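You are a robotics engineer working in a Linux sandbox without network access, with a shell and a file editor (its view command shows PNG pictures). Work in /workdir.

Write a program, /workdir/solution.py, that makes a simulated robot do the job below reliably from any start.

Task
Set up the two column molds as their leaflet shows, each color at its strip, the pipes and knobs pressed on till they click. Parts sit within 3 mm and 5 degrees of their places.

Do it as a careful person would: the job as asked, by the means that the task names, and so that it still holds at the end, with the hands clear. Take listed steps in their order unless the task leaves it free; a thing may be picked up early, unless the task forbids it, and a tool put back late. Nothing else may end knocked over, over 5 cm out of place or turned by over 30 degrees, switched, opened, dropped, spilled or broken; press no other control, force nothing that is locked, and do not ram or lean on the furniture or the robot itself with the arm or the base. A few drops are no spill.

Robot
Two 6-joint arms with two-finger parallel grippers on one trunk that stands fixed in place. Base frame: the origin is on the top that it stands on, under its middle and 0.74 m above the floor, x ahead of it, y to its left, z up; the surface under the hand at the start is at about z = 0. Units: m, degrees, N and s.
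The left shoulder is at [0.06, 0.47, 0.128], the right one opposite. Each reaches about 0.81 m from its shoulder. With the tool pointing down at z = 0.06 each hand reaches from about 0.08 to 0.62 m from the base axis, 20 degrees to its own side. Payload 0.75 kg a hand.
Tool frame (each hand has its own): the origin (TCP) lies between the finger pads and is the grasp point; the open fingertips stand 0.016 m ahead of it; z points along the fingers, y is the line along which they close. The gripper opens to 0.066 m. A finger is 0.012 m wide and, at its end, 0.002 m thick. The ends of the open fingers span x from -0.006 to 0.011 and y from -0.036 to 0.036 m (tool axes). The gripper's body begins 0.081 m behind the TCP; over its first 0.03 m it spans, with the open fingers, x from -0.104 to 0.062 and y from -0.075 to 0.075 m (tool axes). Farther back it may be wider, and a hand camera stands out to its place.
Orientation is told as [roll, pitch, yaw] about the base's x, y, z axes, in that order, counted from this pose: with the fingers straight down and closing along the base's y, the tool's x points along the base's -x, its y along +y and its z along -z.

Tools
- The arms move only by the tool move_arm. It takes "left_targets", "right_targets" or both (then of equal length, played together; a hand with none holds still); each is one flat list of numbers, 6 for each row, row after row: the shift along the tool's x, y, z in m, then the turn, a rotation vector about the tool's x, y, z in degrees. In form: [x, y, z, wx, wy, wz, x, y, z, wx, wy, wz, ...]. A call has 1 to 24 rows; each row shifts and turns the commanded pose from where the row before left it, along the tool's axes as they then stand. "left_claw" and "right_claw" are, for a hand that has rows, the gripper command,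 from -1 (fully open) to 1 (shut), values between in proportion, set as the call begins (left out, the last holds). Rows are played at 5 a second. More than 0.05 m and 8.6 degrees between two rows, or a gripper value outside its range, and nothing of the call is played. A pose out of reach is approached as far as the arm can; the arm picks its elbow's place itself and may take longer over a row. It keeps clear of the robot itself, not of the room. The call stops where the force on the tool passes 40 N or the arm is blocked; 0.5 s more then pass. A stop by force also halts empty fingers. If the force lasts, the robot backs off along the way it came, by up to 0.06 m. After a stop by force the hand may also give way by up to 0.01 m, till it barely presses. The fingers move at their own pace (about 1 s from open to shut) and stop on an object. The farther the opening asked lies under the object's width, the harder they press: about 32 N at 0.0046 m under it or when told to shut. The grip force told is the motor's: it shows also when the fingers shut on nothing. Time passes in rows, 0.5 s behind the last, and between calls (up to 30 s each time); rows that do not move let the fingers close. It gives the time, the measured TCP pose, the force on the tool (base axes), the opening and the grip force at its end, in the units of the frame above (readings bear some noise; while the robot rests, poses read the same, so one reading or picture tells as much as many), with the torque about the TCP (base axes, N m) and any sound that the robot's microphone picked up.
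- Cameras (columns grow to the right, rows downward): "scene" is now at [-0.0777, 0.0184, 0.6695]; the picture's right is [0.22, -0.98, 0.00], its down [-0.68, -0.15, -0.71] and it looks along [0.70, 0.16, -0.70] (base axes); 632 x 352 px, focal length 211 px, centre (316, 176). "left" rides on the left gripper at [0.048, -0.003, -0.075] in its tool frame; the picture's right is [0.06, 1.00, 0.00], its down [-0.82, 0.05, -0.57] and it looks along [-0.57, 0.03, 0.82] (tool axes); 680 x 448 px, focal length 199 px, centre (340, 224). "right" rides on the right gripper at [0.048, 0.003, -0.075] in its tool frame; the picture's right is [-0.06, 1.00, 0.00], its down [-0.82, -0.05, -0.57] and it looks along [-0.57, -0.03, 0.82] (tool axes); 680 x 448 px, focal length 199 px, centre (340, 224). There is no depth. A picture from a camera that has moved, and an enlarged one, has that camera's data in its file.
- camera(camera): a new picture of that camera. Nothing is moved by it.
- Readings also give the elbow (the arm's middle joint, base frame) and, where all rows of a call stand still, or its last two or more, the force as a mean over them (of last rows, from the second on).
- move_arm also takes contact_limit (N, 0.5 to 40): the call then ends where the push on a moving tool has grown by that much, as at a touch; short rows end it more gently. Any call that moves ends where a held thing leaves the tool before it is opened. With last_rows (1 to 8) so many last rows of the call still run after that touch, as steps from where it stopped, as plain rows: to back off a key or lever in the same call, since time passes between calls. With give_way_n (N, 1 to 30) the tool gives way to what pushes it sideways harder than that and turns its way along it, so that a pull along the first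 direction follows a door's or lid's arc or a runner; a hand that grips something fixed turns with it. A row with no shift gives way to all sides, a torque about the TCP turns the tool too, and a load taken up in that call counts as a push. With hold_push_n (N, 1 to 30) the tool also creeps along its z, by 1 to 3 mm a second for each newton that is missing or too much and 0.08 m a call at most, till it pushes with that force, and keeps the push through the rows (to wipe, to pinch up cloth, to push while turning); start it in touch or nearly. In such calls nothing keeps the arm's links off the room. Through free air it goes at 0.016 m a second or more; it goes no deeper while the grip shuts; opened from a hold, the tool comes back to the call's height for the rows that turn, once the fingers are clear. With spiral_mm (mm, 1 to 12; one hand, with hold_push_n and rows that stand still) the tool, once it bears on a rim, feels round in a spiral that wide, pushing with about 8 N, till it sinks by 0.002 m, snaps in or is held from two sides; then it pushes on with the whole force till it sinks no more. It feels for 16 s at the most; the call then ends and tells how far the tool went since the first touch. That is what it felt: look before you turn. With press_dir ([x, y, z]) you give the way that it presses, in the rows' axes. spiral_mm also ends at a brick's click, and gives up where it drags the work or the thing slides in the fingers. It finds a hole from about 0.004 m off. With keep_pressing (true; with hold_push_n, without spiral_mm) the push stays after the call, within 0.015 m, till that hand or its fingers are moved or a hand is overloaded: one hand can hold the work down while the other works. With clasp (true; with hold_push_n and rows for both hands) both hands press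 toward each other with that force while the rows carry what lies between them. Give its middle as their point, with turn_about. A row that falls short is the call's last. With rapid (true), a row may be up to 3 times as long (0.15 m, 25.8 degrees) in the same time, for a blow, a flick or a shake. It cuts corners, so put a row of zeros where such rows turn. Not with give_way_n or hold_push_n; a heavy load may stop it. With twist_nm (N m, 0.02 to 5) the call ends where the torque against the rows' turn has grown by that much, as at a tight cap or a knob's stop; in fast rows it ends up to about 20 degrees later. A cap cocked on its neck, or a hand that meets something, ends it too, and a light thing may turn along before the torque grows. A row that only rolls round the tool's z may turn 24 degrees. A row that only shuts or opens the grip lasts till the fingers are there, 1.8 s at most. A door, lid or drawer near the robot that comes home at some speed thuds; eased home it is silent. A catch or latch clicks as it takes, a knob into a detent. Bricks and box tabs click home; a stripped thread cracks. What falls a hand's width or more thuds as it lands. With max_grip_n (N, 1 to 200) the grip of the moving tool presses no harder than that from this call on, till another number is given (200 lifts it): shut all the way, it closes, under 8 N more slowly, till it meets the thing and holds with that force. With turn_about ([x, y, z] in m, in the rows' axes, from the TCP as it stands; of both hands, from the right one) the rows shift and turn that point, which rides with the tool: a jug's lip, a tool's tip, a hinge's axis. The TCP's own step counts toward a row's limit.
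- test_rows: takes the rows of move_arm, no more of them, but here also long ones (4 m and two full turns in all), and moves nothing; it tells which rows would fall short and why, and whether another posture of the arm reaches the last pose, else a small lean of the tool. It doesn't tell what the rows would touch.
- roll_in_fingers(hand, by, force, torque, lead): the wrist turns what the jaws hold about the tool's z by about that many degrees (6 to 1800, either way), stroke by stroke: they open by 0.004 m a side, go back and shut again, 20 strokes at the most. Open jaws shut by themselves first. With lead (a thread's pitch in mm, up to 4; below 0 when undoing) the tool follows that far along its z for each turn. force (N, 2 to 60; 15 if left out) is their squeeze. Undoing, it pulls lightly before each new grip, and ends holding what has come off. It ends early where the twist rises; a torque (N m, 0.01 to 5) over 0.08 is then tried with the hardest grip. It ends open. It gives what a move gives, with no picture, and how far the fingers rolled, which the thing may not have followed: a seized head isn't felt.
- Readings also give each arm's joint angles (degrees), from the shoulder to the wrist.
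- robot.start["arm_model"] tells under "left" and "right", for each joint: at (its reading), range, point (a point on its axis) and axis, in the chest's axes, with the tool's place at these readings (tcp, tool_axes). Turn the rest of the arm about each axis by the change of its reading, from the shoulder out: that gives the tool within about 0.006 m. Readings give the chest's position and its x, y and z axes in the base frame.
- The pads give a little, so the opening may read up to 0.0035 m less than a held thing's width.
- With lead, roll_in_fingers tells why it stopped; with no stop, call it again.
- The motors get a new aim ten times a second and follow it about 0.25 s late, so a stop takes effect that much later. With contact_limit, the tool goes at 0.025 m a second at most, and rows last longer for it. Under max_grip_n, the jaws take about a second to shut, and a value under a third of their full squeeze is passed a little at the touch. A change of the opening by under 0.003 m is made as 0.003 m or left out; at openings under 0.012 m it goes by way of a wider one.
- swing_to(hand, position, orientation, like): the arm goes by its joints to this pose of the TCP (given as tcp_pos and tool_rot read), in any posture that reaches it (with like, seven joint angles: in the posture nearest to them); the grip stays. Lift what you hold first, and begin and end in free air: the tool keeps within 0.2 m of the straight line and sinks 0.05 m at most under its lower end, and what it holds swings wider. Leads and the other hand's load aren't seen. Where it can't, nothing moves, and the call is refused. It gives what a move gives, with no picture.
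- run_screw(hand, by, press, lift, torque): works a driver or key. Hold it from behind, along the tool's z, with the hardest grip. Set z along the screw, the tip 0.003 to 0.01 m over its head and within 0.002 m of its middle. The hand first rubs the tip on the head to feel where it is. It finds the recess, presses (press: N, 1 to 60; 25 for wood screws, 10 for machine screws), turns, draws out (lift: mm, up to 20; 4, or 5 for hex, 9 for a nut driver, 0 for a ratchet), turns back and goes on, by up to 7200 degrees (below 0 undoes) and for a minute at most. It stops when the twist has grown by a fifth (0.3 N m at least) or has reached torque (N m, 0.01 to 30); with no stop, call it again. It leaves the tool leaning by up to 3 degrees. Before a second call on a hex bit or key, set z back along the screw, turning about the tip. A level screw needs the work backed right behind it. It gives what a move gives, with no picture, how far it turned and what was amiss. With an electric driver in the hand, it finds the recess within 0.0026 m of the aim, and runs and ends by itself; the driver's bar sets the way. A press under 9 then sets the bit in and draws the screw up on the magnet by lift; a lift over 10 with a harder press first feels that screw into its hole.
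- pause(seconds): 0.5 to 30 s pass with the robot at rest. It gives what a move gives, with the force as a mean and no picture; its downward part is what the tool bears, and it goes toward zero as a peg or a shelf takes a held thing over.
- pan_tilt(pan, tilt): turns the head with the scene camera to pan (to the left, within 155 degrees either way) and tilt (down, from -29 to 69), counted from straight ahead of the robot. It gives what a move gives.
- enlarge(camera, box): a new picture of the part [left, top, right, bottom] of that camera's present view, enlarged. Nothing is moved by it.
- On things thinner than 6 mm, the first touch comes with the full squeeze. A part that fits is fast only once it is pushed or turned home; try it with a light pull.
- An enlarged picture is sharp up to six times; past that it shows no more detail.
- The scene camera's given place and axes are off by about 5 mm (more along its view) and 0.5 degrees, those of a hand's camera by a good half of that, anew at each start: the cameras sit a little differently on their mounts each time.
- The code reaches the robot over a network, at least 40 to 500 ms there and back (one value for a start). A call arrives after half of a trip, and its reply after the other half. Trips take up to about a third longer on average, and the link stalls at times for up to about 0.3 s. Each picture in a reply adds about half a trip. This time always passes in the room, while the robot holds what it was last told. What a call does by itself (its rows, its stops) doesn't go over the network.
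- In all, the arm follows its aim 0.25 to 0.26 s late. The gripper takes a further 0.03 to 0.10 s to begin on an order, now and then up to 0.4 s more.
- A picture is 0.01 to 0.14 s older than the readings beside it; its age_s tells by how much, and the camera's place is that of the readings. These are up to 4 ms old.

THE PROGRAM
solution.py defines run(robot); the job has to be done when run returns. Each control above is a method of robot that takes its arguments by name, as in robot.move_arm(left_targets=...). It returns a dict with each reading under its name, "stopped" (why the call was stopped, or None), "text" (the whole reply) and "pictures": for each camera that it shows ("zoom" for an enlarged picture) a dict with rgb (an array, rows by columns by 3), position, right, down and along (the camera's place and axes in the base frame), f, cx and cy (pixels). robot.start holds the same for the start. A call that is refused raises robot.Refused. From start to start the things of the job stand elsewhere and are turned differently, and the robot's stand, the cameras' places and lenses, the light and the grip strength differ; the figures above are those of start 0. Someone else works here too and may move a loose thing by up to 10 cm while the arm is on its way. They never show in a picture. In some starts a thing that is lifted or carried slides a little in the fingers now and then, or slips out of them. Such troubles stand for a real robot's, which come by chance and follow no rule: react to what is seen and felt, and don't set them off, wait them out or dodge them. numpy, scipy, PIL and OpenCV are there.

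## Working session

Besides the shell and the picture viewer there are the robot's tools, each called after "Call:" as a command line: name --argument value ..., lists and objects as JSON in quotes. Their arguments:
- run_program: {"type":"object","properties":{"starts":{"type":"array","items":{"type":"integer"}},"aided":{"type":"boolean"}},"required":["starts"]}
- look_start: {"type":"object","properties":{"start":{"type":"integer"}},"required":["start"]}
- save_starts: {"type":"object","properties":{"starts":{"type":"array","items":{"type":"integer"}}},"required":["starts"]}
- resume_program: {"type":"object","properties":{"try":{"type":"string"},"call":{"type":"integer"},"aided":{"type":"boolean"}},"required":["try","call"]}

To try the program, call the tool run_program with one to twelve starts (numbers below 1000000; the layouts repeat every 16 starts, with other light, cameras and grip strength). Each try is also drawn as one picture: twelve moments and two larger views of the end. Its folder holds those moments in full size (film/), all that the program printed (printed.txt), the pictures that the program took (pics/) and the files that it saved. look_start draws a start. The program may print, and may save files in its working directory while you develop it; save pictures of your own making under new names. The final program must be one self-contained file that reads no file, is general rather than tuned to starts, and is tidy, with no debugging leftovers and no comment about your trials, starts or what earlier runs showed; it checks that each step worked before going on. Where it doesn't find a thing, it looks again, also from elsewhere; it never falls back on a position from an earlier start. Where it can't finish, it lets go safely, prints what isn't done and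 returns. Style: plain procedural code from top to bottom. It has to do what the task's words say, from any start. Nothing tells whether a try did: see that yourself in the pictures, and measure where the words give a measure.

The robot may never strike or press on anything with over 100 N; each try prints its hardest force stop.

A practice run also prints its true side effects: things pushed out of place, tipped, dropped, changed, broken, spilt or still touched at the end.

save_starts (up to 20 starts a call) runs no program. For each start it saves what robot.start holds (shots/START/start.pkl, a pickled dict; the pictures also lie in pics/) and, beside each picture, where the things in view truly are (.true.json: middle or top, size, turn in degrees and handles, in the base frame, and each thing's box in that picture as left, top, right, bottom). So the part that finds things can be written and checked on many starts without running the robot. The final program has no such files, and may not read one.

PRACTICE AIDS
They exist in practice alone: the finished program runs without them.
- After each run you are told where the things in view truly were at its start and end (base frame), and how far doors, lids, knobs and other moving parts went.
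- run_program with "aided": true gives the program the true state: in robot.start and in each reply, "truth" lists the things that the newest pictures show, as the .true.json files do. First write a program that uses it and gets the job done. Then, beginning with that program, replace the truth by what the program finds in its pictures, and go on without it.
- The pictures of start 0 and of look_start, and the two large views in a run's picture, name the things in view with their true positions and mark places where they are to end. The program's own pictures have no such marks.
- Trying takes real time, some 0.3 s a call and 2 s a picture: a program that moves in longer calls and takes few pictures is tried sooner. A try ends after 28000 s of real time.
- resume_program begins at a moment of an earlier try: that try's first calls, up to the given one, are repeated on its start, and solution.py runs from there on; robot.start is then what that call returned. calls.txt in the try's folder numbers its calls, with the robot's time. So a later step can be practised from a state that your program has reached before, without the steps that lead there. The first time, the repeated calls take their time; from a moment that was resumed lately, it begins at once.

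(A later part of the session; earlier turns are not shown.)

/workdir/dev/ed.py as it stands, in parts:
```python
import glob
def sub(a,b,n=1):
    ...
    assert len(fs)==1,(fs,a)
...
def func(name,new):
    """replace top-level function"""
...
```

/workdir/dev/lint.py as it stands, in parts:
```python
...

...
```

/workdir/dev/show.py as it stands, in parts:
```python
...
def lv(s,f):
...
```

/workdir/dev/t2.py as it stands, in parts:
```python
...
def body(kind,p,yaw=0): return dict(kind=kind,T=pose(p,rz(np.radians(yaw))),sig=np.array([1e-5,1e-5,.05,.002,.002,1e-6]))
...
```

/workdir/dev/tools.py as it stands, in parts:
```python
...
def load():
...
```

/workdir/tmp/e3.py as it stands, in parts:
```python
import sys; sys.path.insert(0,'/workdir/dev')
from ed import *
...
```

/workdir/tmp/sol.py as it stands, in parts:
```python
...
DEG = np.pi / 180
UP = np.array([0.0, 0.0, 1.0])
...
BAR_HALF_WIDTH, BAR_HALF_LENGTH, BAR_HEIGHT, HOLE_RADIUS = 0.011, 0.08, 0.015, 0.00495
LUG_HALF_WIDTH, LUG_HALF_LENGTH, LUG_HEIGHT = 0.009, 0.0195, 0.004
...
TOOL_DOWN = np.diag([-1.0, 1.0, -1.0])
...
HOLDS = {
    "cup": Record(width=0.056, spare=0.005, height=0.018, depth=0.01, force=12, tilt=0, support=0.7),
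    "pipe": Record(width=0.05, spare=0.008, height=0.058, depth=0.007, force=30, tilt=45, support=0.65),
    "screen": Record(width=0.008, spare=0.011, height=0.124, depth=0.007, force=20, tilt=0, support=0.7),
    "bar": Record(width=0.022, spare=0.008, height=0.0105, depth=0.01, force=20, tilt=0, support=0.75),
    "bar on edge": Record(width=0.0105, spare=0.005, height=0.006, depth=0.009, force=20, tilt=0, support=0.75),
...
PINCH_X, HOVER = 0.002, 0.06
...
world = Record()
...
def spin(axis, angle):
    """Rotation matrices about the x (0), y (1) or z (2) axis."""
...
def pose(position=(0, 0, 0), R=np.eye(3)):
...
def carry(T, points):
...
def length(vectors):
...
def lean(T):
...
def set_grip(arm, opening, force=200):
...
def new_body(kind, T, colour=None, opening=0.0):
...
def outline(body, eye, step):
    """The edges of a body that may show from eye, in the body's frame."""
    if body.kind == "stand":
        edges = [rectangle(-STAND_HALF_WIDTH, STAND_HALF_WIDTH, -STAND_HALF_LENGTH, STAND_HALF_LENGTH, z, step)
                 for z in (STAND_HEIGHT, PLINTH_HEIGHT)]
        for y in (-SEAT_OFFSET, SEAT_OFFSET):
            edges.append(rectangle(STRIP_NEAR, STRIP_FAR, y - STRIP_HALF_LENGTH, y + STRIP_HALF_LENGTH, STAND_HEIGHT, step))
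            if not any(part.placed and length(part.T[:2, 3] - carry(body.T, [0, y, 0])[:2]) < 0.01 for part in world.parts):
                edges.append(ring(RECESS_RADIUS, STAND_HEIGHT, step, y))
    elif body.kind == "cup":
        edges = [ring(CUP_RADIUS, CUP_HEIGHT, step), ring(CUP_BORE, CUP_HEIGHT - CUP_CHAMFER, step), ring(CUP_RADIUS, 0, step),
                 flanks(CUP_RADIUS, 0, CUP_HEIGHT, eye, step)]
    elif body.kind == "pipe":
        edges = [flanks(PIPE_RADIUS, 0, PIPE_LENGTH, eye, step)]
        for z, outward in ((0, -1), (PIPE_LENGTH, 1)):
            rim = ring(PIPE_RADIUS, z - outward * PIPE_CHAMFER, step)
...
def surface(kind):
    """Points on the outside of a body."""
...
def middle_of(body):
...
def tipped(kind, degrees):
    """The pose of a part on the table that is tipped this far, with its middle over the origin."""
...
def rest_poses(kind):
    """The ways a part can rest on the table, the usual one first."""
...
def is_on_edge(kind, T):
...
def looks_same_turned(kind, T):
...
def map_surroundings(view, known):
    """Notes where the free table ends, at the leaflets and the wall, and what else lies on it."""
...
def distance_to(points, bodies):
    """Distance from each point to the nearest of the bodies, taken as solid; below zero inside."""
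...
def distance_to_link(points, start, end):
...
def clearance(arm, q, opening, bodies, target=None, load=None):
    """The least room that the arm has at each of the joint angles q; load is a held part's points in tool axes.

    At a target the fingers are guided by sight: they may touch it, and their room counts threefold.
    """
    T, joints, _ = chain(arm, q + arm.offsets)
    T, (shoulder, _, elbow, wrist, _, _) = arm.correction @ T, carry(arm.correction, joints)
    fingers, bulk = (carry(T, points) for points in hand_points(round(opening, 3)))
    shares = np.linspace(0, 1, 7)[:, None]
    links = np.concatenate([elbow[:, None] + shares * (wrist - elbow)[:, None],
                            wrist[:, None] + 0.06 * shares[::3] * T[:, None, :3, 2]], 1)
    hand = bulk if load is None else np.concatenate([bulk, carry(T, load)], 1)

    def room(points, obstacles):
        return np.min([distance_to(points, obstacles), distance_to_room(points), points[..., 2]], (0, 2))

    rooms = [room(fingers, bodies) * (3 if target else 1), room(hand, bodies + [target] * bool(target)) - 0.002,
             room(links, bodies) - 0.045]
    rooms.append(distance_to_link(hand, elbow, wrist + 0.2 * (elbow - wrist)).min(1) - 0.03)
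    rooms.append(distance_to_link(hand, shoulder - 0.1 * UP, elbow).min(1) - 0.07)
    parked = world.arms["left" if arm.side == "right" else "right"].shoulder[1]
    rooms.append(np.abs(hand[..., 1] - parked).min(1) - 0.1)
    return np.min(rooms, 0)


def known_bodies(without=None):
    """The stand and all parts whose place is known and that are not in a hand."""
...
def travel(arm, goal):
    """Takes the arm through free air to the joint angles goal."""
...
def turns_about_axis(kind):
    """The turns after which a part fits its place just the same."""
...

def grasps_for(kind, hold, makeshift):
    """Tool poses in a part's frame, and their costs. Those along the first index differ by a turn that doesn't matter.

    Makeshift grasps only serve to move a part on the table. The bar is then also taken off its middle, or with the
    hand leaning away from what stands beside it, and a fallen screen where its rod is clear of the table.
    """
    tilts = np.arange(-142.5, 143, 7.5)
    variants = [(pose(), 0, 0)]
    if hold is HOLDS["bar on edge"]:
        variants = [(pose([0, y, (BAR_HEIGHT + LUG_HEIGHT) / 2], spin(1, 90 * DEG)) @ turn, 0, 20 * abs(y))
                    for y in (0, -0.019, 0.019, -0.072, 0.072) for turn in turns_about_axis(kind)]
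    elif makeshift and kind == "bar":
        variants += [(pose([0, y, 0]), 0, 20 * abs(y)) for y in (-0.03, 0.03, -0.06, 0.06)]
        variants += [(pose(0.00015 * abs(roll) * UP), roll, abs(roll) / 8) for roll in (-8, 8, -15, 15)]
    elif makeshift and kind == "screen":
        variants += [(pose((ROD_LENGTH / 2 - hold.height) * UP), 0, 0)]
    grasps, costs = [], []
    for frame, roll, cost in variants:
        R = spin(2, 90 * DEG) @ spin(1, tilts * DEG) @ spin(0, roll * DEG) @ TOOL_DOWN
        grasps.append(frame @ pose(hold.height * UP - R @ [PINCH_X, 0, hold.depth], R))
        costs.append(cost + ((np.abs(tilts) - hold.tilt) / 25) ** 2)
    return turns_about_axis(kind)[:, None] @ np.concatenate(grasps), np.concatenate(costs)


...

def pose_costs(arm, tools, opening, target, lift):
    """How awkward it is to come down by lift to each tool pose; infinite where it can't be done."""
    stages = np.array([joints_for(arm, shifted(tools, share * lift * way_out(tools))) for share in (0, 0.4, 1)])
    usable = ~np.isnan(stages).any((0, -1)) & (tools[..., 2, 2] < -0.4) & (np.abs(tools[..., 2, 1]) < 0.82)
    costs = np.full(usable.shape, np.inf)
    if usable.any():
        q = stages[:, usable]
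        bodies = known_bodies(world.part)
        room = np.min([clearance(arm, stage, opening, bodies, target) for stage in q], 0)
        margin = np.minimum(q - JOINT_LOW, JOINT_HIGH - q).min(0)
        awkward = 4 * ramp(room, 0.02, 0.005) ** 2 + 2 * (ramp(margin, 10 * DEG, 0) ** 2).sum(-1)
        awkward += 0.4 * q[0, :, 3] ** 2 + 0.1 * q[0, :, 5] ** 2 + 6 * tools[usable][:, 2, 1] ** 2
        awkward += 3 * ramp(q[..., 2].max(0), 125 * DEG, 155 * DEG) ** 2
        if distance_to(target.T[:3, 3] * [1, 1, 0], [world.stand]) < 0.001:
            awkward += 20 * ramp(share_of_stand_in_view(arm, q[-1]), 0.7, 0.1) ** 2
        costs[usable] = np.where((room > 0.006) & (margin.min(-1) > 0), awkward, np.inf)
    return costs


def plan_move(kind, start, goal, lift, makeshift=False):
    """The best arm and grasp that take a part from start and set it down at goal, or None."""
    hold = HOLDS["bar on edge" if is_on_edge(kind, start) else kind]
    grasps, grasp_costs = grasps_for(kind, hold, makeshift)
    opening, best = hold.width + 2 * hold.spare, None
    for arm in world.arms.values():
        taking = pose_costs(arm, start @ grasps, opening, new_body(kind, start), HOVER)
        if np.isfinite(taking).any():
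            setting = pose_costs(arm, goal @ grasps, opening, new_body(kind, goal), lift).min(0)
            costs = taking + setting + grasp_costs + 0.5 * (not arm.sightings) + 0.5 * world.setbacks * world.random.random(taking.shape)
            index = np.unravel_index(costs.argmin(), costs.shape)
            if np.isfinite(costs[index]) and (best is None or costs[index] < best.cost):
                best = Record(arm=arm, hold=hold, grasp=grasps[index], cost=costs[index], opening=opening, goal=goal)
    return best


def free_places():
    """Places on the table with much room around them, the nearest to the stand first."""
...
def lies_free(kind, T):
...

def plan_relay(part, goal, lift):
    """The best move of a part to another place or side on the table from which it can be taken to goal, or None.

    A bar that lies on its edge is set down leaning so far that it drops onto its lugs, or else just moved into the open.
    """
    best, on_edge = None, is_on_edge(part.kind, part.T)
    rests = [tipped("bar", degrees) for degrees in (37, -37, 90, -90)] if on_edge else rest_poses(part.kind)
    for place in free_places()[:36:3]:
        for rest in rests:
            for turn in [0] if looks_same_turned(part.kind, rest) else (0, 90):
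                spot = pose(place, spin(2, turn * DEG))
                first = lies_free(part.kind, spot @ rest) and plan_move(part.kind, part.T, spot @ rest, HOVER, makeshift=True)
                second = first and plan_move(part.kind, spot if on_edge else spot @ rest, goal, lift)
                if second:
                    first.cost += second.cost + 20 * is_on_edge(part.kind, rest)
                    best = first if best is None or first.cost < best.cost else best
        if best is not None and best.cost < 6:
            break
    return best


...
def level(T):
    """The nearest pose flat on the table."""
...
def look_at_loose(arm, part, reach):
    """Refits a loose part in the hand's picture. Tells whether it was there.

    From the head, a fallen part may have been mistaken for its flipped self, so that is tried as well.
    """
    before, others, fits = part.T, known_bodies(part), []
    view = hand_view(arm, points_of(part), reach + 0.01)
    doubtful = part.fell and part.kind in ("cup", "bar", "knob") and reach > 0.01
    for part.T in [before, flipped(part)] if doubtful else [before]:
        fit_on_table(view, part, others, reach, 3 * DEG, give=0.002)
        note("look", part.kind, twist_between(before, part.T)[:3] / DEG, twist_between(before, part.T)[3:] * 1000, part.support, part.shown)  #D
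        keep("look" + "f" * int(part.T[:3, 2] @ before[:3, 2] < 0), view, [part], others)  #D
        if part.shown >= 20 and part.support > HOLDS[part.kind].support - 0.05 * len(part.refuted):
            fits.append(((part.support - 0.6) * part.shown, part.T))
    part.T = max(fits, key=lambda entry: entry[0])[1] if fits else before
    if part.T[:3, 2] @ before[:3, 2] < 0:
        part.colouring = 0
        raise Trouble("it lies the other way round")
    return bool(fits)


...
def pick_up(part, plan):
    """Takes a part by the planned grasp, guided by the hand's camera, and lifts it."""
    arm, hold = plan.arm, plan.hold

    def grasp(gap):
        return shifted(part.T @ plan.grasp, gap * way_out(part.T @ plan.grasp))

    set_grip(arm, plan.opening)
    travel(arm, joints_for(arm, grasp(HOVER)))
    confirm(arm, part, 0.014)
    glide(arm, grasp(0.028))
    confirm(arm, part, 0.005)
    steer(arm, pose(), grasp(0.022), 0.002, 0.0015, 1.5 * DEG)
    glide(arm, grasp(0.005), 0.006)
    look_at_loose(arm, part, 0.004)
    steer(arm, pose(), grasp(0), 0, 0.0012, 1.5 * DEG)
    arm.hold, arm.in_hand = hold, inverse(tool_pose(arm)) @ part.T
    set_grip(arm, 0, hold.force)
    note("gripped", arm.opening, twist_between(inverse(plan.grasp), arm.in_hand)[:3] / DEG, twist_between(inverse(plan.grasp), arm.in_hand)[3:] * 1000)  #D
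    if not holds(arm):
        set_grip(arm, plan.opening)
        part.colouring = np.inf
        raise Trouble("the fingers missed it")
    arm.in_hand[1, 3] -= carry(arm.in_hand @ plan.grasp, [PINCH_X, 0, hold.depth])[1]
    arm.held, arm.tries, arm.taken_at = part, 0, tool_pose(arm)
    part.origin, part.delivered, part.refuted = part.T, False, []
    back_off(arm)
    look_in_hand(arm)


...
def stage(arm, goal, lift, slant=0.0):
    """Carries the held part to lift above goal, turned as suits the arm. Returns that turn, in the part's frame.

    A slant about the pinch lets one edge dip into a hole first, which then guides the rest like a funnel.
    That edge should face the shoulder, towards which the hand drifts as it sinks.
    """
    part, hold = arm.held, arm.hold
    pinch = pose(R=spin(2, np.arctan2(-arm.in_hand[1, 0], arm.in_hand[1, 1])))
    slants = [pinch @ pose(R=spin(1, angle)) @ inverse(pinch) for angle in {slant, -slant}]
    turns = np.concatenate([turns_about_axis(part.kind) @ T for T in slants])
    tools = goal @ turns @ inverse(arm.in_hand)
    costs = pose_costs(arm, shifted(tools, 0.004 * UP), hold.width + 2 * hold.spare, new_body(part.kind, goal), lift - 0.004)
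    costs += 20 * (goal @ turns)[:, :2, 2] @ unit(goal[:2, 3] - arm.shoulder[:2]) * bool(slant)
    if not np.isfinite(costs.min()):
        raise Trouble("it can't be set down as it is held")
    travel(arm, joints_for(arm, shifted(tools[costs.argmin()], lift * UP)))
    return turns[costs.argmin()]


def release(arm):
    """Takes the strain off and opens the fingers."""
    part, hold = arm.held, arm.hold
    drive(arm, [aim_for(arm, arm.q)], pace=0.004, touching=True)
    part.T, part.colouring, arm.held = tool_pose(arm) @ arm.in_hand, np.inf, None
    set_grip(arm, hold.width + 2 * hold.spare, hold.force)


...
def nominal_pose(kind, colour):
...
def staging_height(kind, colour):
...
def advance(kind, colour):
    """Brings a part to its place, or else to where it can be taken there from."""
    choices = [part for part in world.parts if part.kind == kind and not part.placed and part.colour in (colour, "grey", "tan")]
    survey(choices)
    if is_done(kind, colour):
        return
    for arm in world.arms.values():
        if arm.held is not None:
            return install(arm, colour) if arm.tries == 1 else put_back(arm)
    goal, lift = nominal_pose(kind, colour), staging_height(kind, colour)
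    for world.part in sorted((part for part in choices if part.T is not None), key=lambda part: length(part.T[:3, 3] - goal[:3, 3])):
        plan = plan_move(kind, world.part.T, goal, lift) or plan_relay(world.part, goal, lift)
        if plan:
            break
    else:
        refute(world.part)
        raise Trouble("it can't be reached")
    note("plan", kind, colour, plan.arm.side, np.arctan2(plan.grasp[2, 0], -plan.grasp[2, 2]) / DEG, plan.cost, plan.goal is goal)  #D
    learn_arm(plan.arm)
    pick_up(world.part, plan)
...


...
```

View /workdir/tmp/m.png

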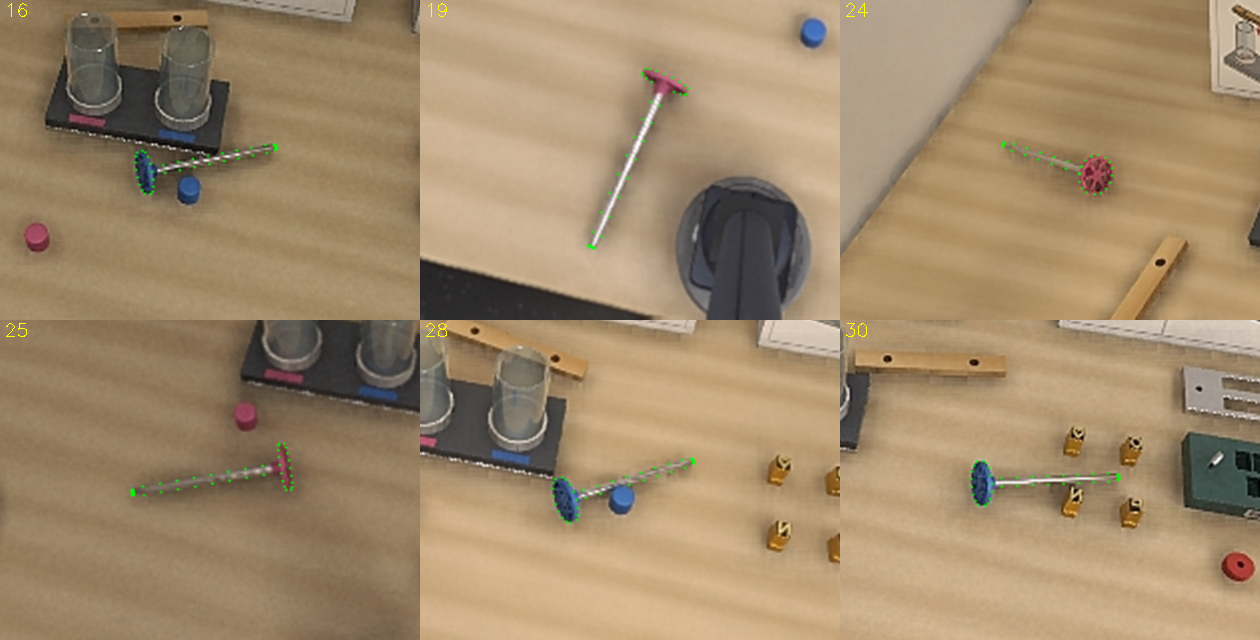

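```bash
cd /workdir && cp -r src tmp/src_ctx6a && cat > tmp/e4.py <<'EOF'
import sys; sys.path.insert(0,'/workdir/dev')
from ed import *
sub('''    "bar": Record(width=0.022, spare=0.008''','''    "fallen screen": Record(width=0.008, spare=0.007, height=0.071, depth=0.009, force=20, tilt=60, support=0.7),
    "bar": Record(width=0.022, spare=0.008''')
func('flipped','''
def flipped(kind, T):
    """The pose of a part that lies in the same place with its top and foot exchanged."""
    return T @ pose((surface(kind)[:, 2].max() + LUG_HEIGHT * is_on_edge(kind, T)) * UP, spin(0, np.pi))
''')
sub('[before, flipped(part)]','[before, flipped(part.kind, before)]')
sub('''    At a target the fingers are guided by sight: they may touch it, and their room counts threefold.''',
    '''    At a target the fingers are guided by sight: they may all but touch it, and their other room counts threefold.''')
sub('''    rooms.append(distance_to_link(hand, elbow, wrist''','''    rooms.append(100 * distance_to(fingers, [target] * bool(target)).min(1))
    rooms.append(distance_to_link(hand, elbow, wrist''')
func('grasps_for','''
def hold_for(kind, T):
    return HOLDS["bar on edge" if is_on_edge(kind, T) else "fallen screen" if kind == "screen" and lean(T) > 45 * DEG else kind]


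def opening_for(hold):
    return hold.width + 2 * hold.spare


def grasps_for(kind, hold, makeshift):
    """Tool poses in a part's frame, and their costs. Those along the first index differ by a turn that doesn't matter.

    Makeshift grasps only serve to move a part on the table. The bar is then also taken off its middle, or with the
    hand leaning away from what stands beside it.
    """
    tilts = np.arange(-180, 180, 7.5)
    variants = [(pose(), 0, 0)]
    if hold is HOLDS["bar on edge"]:
        variants = [(pose([0, y, (BAR_HEIGHT + LUG_HEIGHT) / 2], spin(1, 90 * DEG)) @ turn, 0, 20 * abs(y))
                    for y in (0, -0.019, 0.019, -0.072, 0.072) for turn in turns_about_axis(kind)]
    elif hold is HOLDS["fallen screen"]:
        variants = [(pose(z * UP), 0, 20 * abs(z)) for z in (0, -0.045, -0.025, 0.02, 0.04)]
    elif makeshift and kind == "bar":
        variants += [(pose([0, y, 0]), 0, 20 * abs(y)) for y in (-0.03, 0.03, -0.06, 0.06)]
        variants += [(pose(0.00015 * abs(roll) * UP), roll, abs(roll) / 8) for roll in (-8, 8, -15, 15)]
    grasps, costs = [], []
    for frame, roll, cost in variants:
        R = spin(2, 90 * DEG) @ spin(1, tilts * DEG) @ spin(0, roll * DEG) @ TOOL_DOWN
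        grasps.append(frame @ pose(hold.height * UP - R @ [PINCH_X, 0, hold.depth], R))
        costs.append(cost + np.minimum(((np.abs(tilts) - hold.tilt) / 25) ** 2, 2 if makeshift else np.inf))
    return turns_about_axis(kind)[:, None] @ np.concatenate(grasps), np.concatenate(costs)
''')
sub('''def pose_costs(arm, tools, opening, target, lift):''','''def pose_costs(arm, tools, hold, target, lift):''')
sub('''clearance(arm, stage, opening, bodies, target)''','''clearance(arm, stage, opening_for(hold), bodies, target)''')
func('plan_move','''
def ways_to_take(kind, start, makeshift=False):
    """For each arm, the grasps by which it can take a part from start, with their costs. Either end of a pipe will do."""
    hold, ways = hold_for(kind, start), []
    grasps, grasp_costs = grasps_for(kind, hold, makeshift)
    for arm, T in product(world.arms.values(), [start, flipped(kind, start)] if kind == "pipe" else [start]):
        costs = pose_costs(arm, T @ grasps, hold, new_body(kind, T), HOVER) + grasp_costs + 0.5 * (not arm.sightings)
        costs += 0.5 * world.setbacks * world.random.random(costs.shape)
        possible = np.isfinite(costs.min(0))
        if possible.any():
            ways.append(Record(kind=kind, arm=arm, hold=hold, start=T, grasps=grasps[:, possible], costs=costs[:, possible]))
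    return ways


def plan_move(ways, goal, lift):
    """The best of these ways to take a part that lets it be set down at goal. Its cost is infinite if there is none."""
    plans = [Record(cost=np.inf)]
    for way in ways:
        costs = way.costs + pose_costs(way.arm, goal @ way.grasps, way.hold, new_body(way.kind, goal), lift).min(0)
        grasp = way.grasps[np.unravel_index(costs.argmin(), costs.shape)]
        plans.append(Record(arm=way.arm, hold=way.hold, start=way.start, grasp=grasp, goal=goal, cost=costs.min()))
    return min(plans, key=lambda plan: plan.cost)
''')
func('plan_relay','''
def spots_at(place, kind, T):
    """The poses in which a part that now has the pose T could be set down at this place, none more overturned than it is.

    A bar that lies on its edge is also set down leaning so far that it drops onto its lugs.
    """
    rests = [tipped(kind, degrees) for degrees in (37, -37, 90, -90)] if is_on_edge(kind, T) else rest_poses(kind)
    turns = {"bar": (0, 90), "pipe": (0, 90)}.get(kind, (0, 90, 180, 270))
    spots = [pose(place, spin(2, turn * DEG)) @ rest for rest in rests if lean(rest) < lean(T) + 5 * DEG
             for turn in (turns[:1] if looks_same_turned(kind, rest) else turns)]
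    return [spot for spot in spots if lies_free(kind, spot)]


def onward_cost(kind, T, goal, lift):
    """What it costs to bring a part on from T to goal, if need be after righting it where it lies."""
    if kind == "bar" and lean(T) < 45 * DEG:
        T = level(T)
    cost = plan_move(ways_to_take(kind, T), goal, lift).cost
    if np.isfinite(cost) or lean(T) < 45 * DEG:
        return cost
    ways, place = ways_to_take(kind, T, makeshift=True), middle_of(new_body(kind, T)) * [1, 1, 0]
    righted = [spot for spot in spots_at(place, kind, T) if lean(spot) < lean(T) - 45 * DEG]
    return 12 * lean(T) + min((plan_move(ways, spot, HOVER).cost for spot in righted), default=np.inf)


def plan_relay(part, goal, lift):
    """The best move of a part to another place or side on the table from which it can be brought on to goal."""
    ways, best = ways_to_take(part.kind, part.T, makeshift=True), Record(cost=np.inf)
    for count, place in enumerate(free_places()[::3]):
        if not ways or best.cost < 6 + 3 * max(count - 3, 0):
            break
        for spot in spots_at(place, part.kind, part.T):
            plan = plan_move(ways, spot, HOVER)
            if plan.cost < best.cost:
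                plan.cost += onward_cost(part.kind, spot, goal, lift)
                best = plan if plan.cost < best.cost else best
    return best
''')
sub('''    set_grip(arm, plan.opening)
    travel(''','''    part.T = plan.start
    set_grip(arm, opening_for(hold))
    travel(''')
sub('set_grip(arm, plan.opening)','set_grip(arm, opening_for(hold))')
sub('''0.004 * UP), hold.width + 2 * hold.spare, new_body''','''0.004 * UP), hold, new_body''')
sub('set_grip(arm, hold.width + 2 * hold.spare, hold.force)','set_grip(arm, opening_for(hold), hold.force)')
sub('''        plan = plan_move(kind, world.part.T, goal, lift) or plan_relay(world.part, goal, lift)
        if plan:
            break
''','''        plan = plan_move(ways_to_take(kind, world.part.T), goal, lift)
        if plan.cost == np.inf:
            plan = plan_relay(world.part, goal, lift)
        if plan.cost < np.inf:
            break
''')
sub('''HOLDS[part.kind].support - 0.05 * len(part.refuted)''','''HOLDS[part.kind].support - 0.05 * min(len(part.refuted), 2)''')
sub('''            if not any(part.placed and length(part.T[:2, 3] - carry(body.T, [0, y, 0])[:2]) < 0.01 for part in world.parts):''',
    '''            if not any(part.placed and world.seats.get(part.seat) == y for part in world.parts):''')
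EOF
python3 tmp/e4.py; python3 dev/lint.py; cd dev; cat > t27.py <<'EOF'
from show import *
import time
s=load();DEG=s.DEG
def state(run,c,cp):
    w=pickle.load(open(f'/workdir/runs/{run}/cp_{cp}.pkl','rb'))[0];vars(s.world).update(w)
    f=[f for f in sorted(glob.glob(f'/workdir/runs/{run}/v/*_overview.pkl')) if int(f.split('/')[-1][:4])>c][0]
    v,b,o,d=lv(s,f);s.map_surroundings(v,s.known_bodies()) if 0 else None
def chain(part,kind,colour,verbose=True):
    s.world.part=part;goal,lift=s.nominal_pose(kind,colour),s.staging_height(kind,colour);out=[];t0=time.time()
    for i in range(4):
        p=s.plan_move(s.ways_to_take(kind,part.T),goal,lift)
        if p.cost==np.inf: p=s.plan_relay(part,goal,lift)
        if p.cost==np.inf: out.append('FAIL%d'%len(s.ways_to_take(kind,part.T,True)));break
        out.append('%s tilt%.0f h%.0f c%.1f->%s'%(p.arm.side[0],np.arccos(-p.grasp[2,2])/DEG,s.carry(p.grasp,[s.PINCH_X,0,p.hold.depth])[2]*1000,p.cost,'GOAL' if p.goal is goal else '%.0f'%(s.lean(p.goal)/DEG)))
        if p.goal is goal: break
        part.T=s.level(p.goal) if kind=='bar' and s.lean(p.goal)<45*DEG else p.goal
    return ' | '.join(out)+'  %.0fs'%(time.time()-t0)
if __name__=='__main__':
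  for r,c,kind,col in((16,220,'screen','blue'),(19,524,'screen','pink'),(24,261,'screen','pink'),(25,283,'screen','pink'),(28,211,'screen','blue'),(30,313,'screen','blue'),(29,440,'knob','pink')):
    state(f'029_start{r}',c,f'{kind}_{col}');x=[p for p in s.world.parts if p.kind==kind and p.colour==col][0]
    print(r,s.middle_of(x),round(s.lean(x.T)/DEG),chain(x,kind,col),flush=True)
EOF
python3 t27.py
```

```text
UNDEFINED experiment in run
unused: ['_copy']
long: [1781, 1794, 1796, 1800]
16 [0.323 0.017 0.013] 97 FAIL0  3s
19 [0.052 0.102 0.013] 97 l tilt105 h46 c25.5->97 | l tilt52 h71 c2.5->0 | l tilt0 h124 c0.1->GOAL  99s
24 [0.39  0.547 0.013] 97 l tilt60 h26 c3.9->0 | l tilt0 h124 c0.0->GOAL  14s
25 [0.162 0.188 0.013] 97 l tilt60 h46 c7.3->0 | l tilt0 h124 c0.1->GOAL  35s
28 [ 0.28  -0.059  0.013] 97 r tilt60 h91 c5.5->0 | l tilt8 h124 c0.1->GOAL  15s
30 [ 0.319 -0.125  0.013] 97 r tilt75 h26 c23.2->97 | r tilt60 h71 c1.2->0 | l tilt8 h124 c0.2->GOAL  88s
29 [0.113 0.16  0.009] 180 FAIL0  1s
```

```bash
cd /workdir && wc -l src/*.py && cat dev/build.sh
```

```text
  153 src/p1_head.py
  147 src/p2_arm.py
  297 src/p3_edges.py
  206 src/p4_find.py
  285 src/p5_plan.py
  318 src/p6_look.py
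  340 src/p7_handle.py
   78 src/p8_job.py
 1824 total
#!/bin/bash
# build.sh [nsteps] [checkpoint]   |  build.sh final
cd /workdir
if [ "$1" = final ]; then cat src/p*.py | grep -v '#D$' > solution.py
else (cat src/p*.py dev/tail.py $3; echo "NSTEPS=${1:-99}"; echo "RESUME='${2:+/workdir/$2}'") > solution.py; fi
python3 -m py_compile solution.py && wc -l solution.py
```

```bash
cd /workdir && cat src/p1_head.py src/p2*.py
```

```text
"""Sets up the two column molds in the leaflet's order: cups, pipes, screens, guide bar, knobs.

Parts are found by colour in the head camera and measured by fitting their edges. The stand is the
reference that all three cameras and both arms are calibrated against. Units: m, rad, N.
"""
import re
from functools import lru_cache, partial
from itertools import compress, product
from types import SimpleNamespace as Record

import cv2
import numpy as np
from scipy import ndimage
from scipy.optimize import least_squares
from scipy.spatial import ConvexHull
from scipy.spatial.transform import Rotation

DEG = np.pi / 180
UP = np.array([0.0, 0.0, 1.0])

# The kit. A part's frame has z up, as assembled, and its origin in the middle of its foot.
STAND_HALF_WIDTH, STAND_HALF_LENGTH, STAND_HEIGHT, PLINTH_HEIGHT = 0.042, 0.089, 0.022, 0.009
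SEAT_OFFSET, RECESS_RADIUS, RECESS_DEPTH = 0.046, 0.0289, 0.01
STRIP_NEAR, STRIP_FAR, STRIP_HALF_LENGTH = -0.0402, -0.0318, 0.0182
CUP_RADIUS, CUP_BORE, CUP_HEIGHT, CUP_CHAMFER, CUP_FLOOR = 0.028, 0.0253, 0.024, 0.0012, 0.006
PIPE_RADIUS, PIPE_BORE, PIPE_LENGTH, PIPE_CHAMFER = 0.025, 0.0224, 0.1, 0.0002
DISC_RADIUS, DISC_HEIGHT = 0.0212, 0.0035
ROD_RADIUS, ROD_LENGTH, ROD_TIP_RADIUS, ROD_TAPER = 0.004, 0.142, 0.0025, 0.002
BAR_HALF_WIDTH, BAR_HALF_LENGTH, BAR_HEIGHT, HOLE_RADIUS = 0.011, 0.08, 0.015, 0.00495
LUG_HALF_WIDTH, LUG_HALF_LENGTH, LUG_HEIGHT = 0.009, 0.0195, 0.004
KNOB_RADIUS, KNOB_HEIGHT, KNOB_ROUNDING, KNOB_BORE_DEPTH = 0.011, 0.02, 0.002, 0.012

# The arms.
SHOULDER = np.array([0.06, 0.47, 0.128])
UPPER_ARM, FOREARM, HAND_LENGTH = np.array([0.05955, 0.0, 0.3]), 0.3, 0.1998
FLANGE_TO_TOOL = np.array([[0.0, 0.0, 1.0], [0.0, 1.0, 0.0], [-1.0, 0.0, 0.0]])
TOOL_DOWN = np.diag([-1.0, 1.0, -1.0])
JOINT_LOW = np.array([-100, -26, 24, -100, 15, -170]) * DEG
JOINT_HIGH = np.array([100, 66, 165, 100, 121, 170]) * DEG
PARKED = np.array([0, -15, 85, 0, 90, 0]) * DEG
STIFFNESS = np.array([60.0, 230.0, 235.0, 60.0, 150.0, 30.0])
SAG_PER_LEVER = np.array([0, 2.6, 1.3, 4.5, 1.7, 0]) * DEG
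JOINT_PLAY = np.array([0.16, 0.6, 0.3, 0.12, 0.15, 0.14]) * DEG
FULL_OPENING = 0.066

# Corners of a finger in tool axes, y counted outward from the opening: four at the tip, four at the root.
FINGER = np.array([[-0.0019, 0.0, 0.0147], [0.0079, 0.0, 0.0147], [-0.0019, 0.0015, 0.0147], [0.0079, 0.0015, 0.0147],
                   [-0.024, 0.0061, -0.046], [0.02, 0.0061, -0.046], [-0.02, 0.0285, -0.046], [0.0199, 0.0285, -0.046]])
FINGER_CARRIAGE = ([-0.025, 0.0, -0.08], [0.024, 0.029, -0.042])
FINGER_RAIL = ([-0.038, -0.075, -0.1], [0.03, 0.075, -0.078])

# The other bulk of a hand, as boxes in tool axes: motor, depth camera, hand camera.
HAND_BOXES = (([-0.04, -0.022, -0.135], [0.02, 0.022, -0.1]), ([-0.112, -0.021, -0.137], [-0.06, 0.021, -0.095]),
              ([0.03, -0.014, -0.1], [0.062, 0.014, -0.07]))

# The table is mapped on this grid. Things on it that are no part of the kit count as this high.
GRID_STEP = 0.004
GRID_X, GRID_Y = np.arange(-0.1, 0.8, GRID_STEP), np.arange(-0.6, 0.76, GRID_STEP)
TABLE = np.stack(np.broadcast_arrays(GRID_X[:, None], GRID_Y, 0.0), -1)
CLUTTER_HEIGHT, LEAFLET_HEIGHT, LEAFLET_SLOPE = 0.04, 0.27, np.tan(19 * DEG)

# How each kind is held: the width between the fingers, the spare room on each side when they open, the height
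# of the pinch on the part and its depth in the tool, the squeeze, the tool's best tilt from the part's axis,
# and the share of its edges that have to show before the fingers close.
HOLDS = {
    "cup": Record(width=0.056, spare=0.005, height=0.018, depth=0.01, force=12, tilt=0, support=0.7),
    "pipe": Record(width=0.05, spare=0.008, height=0.058, depth=0.007, force=30, tilt=45, support=0.65),
    "screen": Record(width=0.008, spare=0.011, height=0.124, depth=0.007, force=20, tilt=0, support=0.7),
    "fallen screen": Record(width=0.008, spare=0.007, height=0.071, depth=0.009, force=20, tilt=60, support=0.7),
    "bar": Record(width=0.022, spare=0.008, height=0.0105, depth=0.01, force=20, tilt=0, support=0.75),
    "bar on edge": Record(width=0.0105, spare=0.005, height=0.006, depth=0.009, force=20, tilt=0, support=0.75),
    "knob": Record(width=0.022, spare=0.008, height=0.012, depth=0.009, force=30, tilt=0, support=0.7),
}
PINCH_X, HOVER = 0.002, 0.06

# Where each kind ends: the height of its foot, the kind that takes it, how far above that it is first looked at,
# its slant as it enters, and whether it is pressed on till it clicks.
CUP_FOOT = STAND_HEIGHT - RECESS_DEPTH
PIPE_FOOT = CUP_FOOT + CUP_FLOOR
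SEATS = {
    "cup": Record(height=CUP_FOOT, onto="stand", staging=0.025, slant=6 * DEG, clicks=False),
    "pipe": Record(height=PIPE_FOOT, onto="cup", staging=0.025, slant=0, clicks=True),
    "screen": Record(height=PIPE_FOOT, onto="pipe", staging=0.02, slant=0, clicks=False),
    "bar": Record(height=PIPE_FOOT + PIPE_LENGTH - LUG_HEIGHT, onto="screen", staging=0.04, slant=0, clicks=False),
    "knob": Record(height=PIPE_FOOT + ROD_LENGTH - KNOB_BORE_DEPTH, onto="screen", staging=0.06, slant=0, clicks=True),
}
PRESS_FORCES = (5, 10, 15, 20, 25, 30)
PARTS = [("screen", "pink"), ("screen", "blue"), ("knob", "pink"), ("knob", "blue"), ("bar", "tan"),
         ("pipe", "grey"), ("pipe", "grey"), ("cup", "grey"), ("cup", "grey")]
STEPS = [(kind, colour) for kind in SEATS for colour in ([None] if kind == "bar" else ["blue", "pink"])]
ATTEMPTS = 10
HEAD_DIRECTIONS = ((12, 58), (28, 52), (-5, 52))

world = Record()


class Trouble(Exception):
    """A step did not work."""


# ---------------------------------------------------------------- poses


def spin(axis, angle):
    """Rotation matrices about the x (0), y (1) or z (2) axis."""
    angle = np.asarray(angle, float)
    i, j = (axis + 1) % 3, (axis + 2) % 3
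    R = np.zeros(angle.shape + (3, 3))
    R[..., axis, axis] = 1
    R[..., i, i] = R[..., j, j] = np.cos(angle)
    R[..., j, i] = np.sin(angle)
    R[..., i, j] = -np.sin(angle)
    return R


def pose(position=(0, 0, 0), R=np.eye(3)):
    position = np.asarray(position, float)
    T = np.zeros(np.broadcast_shapes(position.shape[:-1], R.shape[:-2]) + (4, 4))
    T[..., :3, :3], T[..., :3, 3], T[..., 3, 3] = R, position, 1
    return T


def inverse(T):
    return np.linalg.inv(T)


def carry(T, points):
    return np.asarray(points) @ np.swapaxes(T[..., :3, :3], -1, -2) + (T[..., None, :3, 3] if T.ndim > 2 else T[:3, 3])


def shifted(T, shift):
    return pose(T[..., :3, 3] + shift, T[..., :3, :3])


def nudged(T, twist):
    """The pose turned about its origin by twist[:3] and shifted by twist[3:]."""
    return pose(T[:3, 3] + twist[3:], Rotation.from_rotvec(twist[:3]).as_matrix() @ T[:3, :3])


def twist_between(start, end):
    return np.r_[Rotation.from_matrix(end[:3, :3] @ start[:3, :3].T).as_rotvec(), end[:3, 3] - start[:3, 3]]


def length(vectors):
    return np.linalg.norm(vectors, axis=-1)


def unit(vectors):
    return vectors / (length(vectors)[..., None] + 1e-12)


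def lean(T):
    return np.arccos(np.clip(T[2, 2], -1, 1))


# ---------------------------------------------------------------- arm kinematics


def chain(arm, q):
    """Tool pose, points on the six joint axes and their directions, for joint angles as read."""
    q = np.asarray(q)
    turret = spin(2, arm.sign * q[..., 0])
    upper = turret @ spin(1, q[..., 1])
    fore = upper @ spin(1, q[..., 2] - np.pi / 2)
    rolled = fore @ spin(0, arm.sign * q[..., 3])
    flange = rolled @ spin(1, q[..., 4]) @ spin(0, arm.sign * q[..., 5])
    elbow = arm.shoulder + upper @ UPPER_ARM
    wrist = elbow + FOREARM * fore[..., 0]
    shoulder = np.broadcast_to(arm.shoulder, elbow.shape)
    points = [shoulder, shoulder, elbow, wrist, wrist, wrist]
    axes = [arm.sign * turret[..., 2], turret[..., 1], turret[..., 1],
            arm.sign * fore[..., 0], rolled[..., 1], arm.sign * flange[..., 0]]
    return pose(wrist + HAND_LENGTH * flange[..., 0], flange @ FLANGE_TO_TOOL), np.array(points), np.array(axes)


def tool_pose(arm, q=None):
    """Where the tool truly is, as far as the calibration knows."""
    return arm.correction @ chain(arm, (arm.q if q is None else q) + arm.offsets)[0]


def joints_for(arm, T):
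    """Joint angles that truly bring the tool to the poses T; NaN where they are out of reach."""
    T = inverse(arm.correction) @ T
    wrist = T[..., :3, 3] - HAND_LENGTH * T[..., :3, 2] - arm.shoulder
    heading, radius, height = np.arctan2(wrist[..., 1], wrist[..., 0]), length(wrist[..., :2]), wrist[..., 2]
    reach, upper = length(wrist), length(UPPER_ARM)
    rise = np.arctan2(height, radius) + np.arccos(np.clip((upper**2 + reach**2 - FOREARM**2) / (2 * upper * reach), -1, 1))
    slope = np.arctan2(height - upper * np.sin(rise), radius - upper * np.cos(rise))
    shoulder = np.arctan2(UPPER_ARM[2], UPPER_ARM[0]) - rise
    M = np.swapaxes(spin(2, heading) @ spin(1, -slope), -1, -2) @ T[..., :3, :3] @ FLANGE_TO_TOOL.T
    q = np.stack([arm.sign * heading, shoulder, np.pi / 2 - shoulder - slope,
                  arm.sign * np.arctan2(M[..., 1, 0], -M[..., 2, 0]), np.arccos(np.clip(M[..., 0, 0], -1, 1)),
                  arm.sign * np.arctan2(M[..., 0, 1], M[..., 0, 2])], -1) - arm.offsets
    reached = (reach < upper + FOREARM - 0.003) & np.all((q > JOINT_LOW - 2 * DEG) & (q < JOINT_HIGH + 2 * DEG), -1)
    return np.where(reached[..., None], q, np.nan)


def jacobian(arm, q, point):
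    """Turn of the tool and shift of a point that rides with it, for a turn of each joint."""
    _, points, axes = chain(arm, q)
    return np.c_[axes, np.cross(axes, point - points)].T


def read_joints(arm, reply):
    """The joint angles, refined with the finer readings of the tool's pose and the elbow."""
    q = np.delete(np.array(reply[arm.side + "_joint angles"], float), 2) * DEG
    turn = Rotation.from_euler("xyz", reply[arm.side + "_tool_rot"], degrees=True).as_matrix()
    T, points, _ = chain(arm, q)
    miss = twist_between(T, pose(reply[arm.side + "_tcp_pos"], turn @ TOOL_DOWN))
    at_elbow = jacobian(arm, q, points[2])[3:] * [1, 1, 0, 0, 0, 0]
    weights = np.r_[np.ones(9), np.full(6, 6.0)]
    A = np.vstack([np.eye(6), jacobian(arm, q, T[:3, 3]), at_elbow])
    b = np.r_[np.zeros(6), miss, reply[arm.side + "_elbow"] - points[2]]
    return q + np.linalg.lstsq(A * weights[:, None], b * weights, rcond=None)[0]


def new_arm(side, start):
    sign = -1 if side == "left" else 1
    arm = Record(side=side, sign=sign, shoulder=SHOULDER * [1, -sign, 1], offsets=np.zeros(6), mounting=pose(), correction=pose(),
                 sag=np.zeros(6), play=JOINT_PLAY, opening=start[side + "_grip_width"], held=None, sightings=[], lens_doubt=0.003)
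    arm.q = read_joints(arm, start)
    arm.aim = arm.q + 0.8 * lag_at(arm, arm.q)[0]
    arm.lens = inverse(tool_pose(arm)) @ camera_pose(start["pictures"][side])
    return arm


# ---------------------------------------------------------------- arm motion


def rows_along(arm, aims, pace):
    """Rows for move_arm that take the commanded joint angles through the given ones."""
    rows, last = [], arm.aim
    for aim in aims:
        count = 1
        while True:
            poses = chain(arm, np.linspace(last, aim, count + 1))[0]
            steps = inverse(poses[:-1]) @ poses[1:]
            turns = Rotation.from_matrix(steps[:, :3, :3]).as_rotvec(degrees=True)
            excess = max(length(steps[:, :3, 3]).max() / pace, length(turns).max() / min(8, 250 * pace))
            if excess <= 1:
                break
            count = int(count * excess) + 1
        rows += np.c_[steps[:, :3, 3], turns].tolist()
        last = aim
    return rows


def drive(arm, aims, pace=0.04, touching=False, **options):
    """Commands the joints through aims, at most pace metres a row. Tells whether that ran unstopped."""
    rows, before, stopped = rows_along(arm, aims, pace), arm.q, None
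    while rows and not stopped:
        batch, rows = rows[:24], rows[24:]
        reply = world.robot.move_arm(**{arm.side + "_targets": [x for row in batch for x in row]}, **options)
        stopped = reply["stopped"]
        heard(reply)  #D
        world.clicked = world.clicked or bool(re.search("heard:.*(snap|click)", reply["text"]))
    arm.q, arm.opening = read_joints(arm, reply), reply[arm.side + "_grip_width"]
    arm.force = np.array(reply[arm.side + "_ft_force"])  #D
    trace(arm, before, arm.aim, aims[-1], touching, stopped)  #D
    last_step = aims[-1] - [arm.aim, *aims][-2]
    arm.aim = arm.q + lag_at(arm, arm.q)[0] if stopped else aims[-1]
    if not stopped and not touching:
        learn_lag(arm, arm.q - before, last_step)
    if arm.held is not None and not holds(arm):
        arm.held.T, arm.held.fell, arm.held = None, True, None
        raise Trouble("it slipped out of the fingers")
    return not stopped


def holds(arm):
    return abs(arm.opening - arm.hold.width) < 0.0045


def lag_at(arm, q):
    """How far the joints trail their command at q: by the sag under the hand's weight, and by the play of their friction."""
    T, points, _ = chain(arm, q)
    lever = jacobian(arm, q, (points[3] + T[:3, 3]) / 2)[5]
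    return arm.sag + SAG_PER_LEVER * lever, arm.play * [1, max(-lever[1], 0.15) / 0.4, 1, 1, 1, 1]


def learn_lag(arm, moved, last_step):
    """Corrects sag and play by how far the joints trail their command after a move through free air."""
    sag, play = lag_at(arm, arm.q)
    excess = arm.aim - arm.q - sag
    way = np.where(np.abs(moved) > 0.1 * DEG, np.sign(moved), np.sign(excess) * (np.abs(excess) > play))
    way *= way * last_step >= [0, 1e-6, 0, 0, 0, 0]
    surprise = np.clip(excess - way * play, -DEG, DEG) * np.abs(way)
    arm.sag = arm.sag + surprise * np.where(np.abs(moved) > 3 * DEG, 0.2, 0.3)
    arm.play = np.clip(arm.play + 0.06 * way * surprise, 0.5 * JOINT_PLAY, 2 * JOINT_PLAY)


def aim_for(arm, q, last=None):
    """The command that brings the joints from last to q in spite of their sag and friction."""
    step, (sag, play) = q - (arm.q if last is None else last), lag_at(arm, q)
    return q + sag + play * np.where(np.abs(step) > 0.02 * DEG, np.sign(step), 0)


def set_grip(arm, opening, force=200):
    claw = float(np.clip(1 - 2 * opening / FULL_OPENING, -1, 1))
    drive(arm, [arm.aim], touching=True, max_grip_n=force, **{arm.side + "_claw": claw})
```

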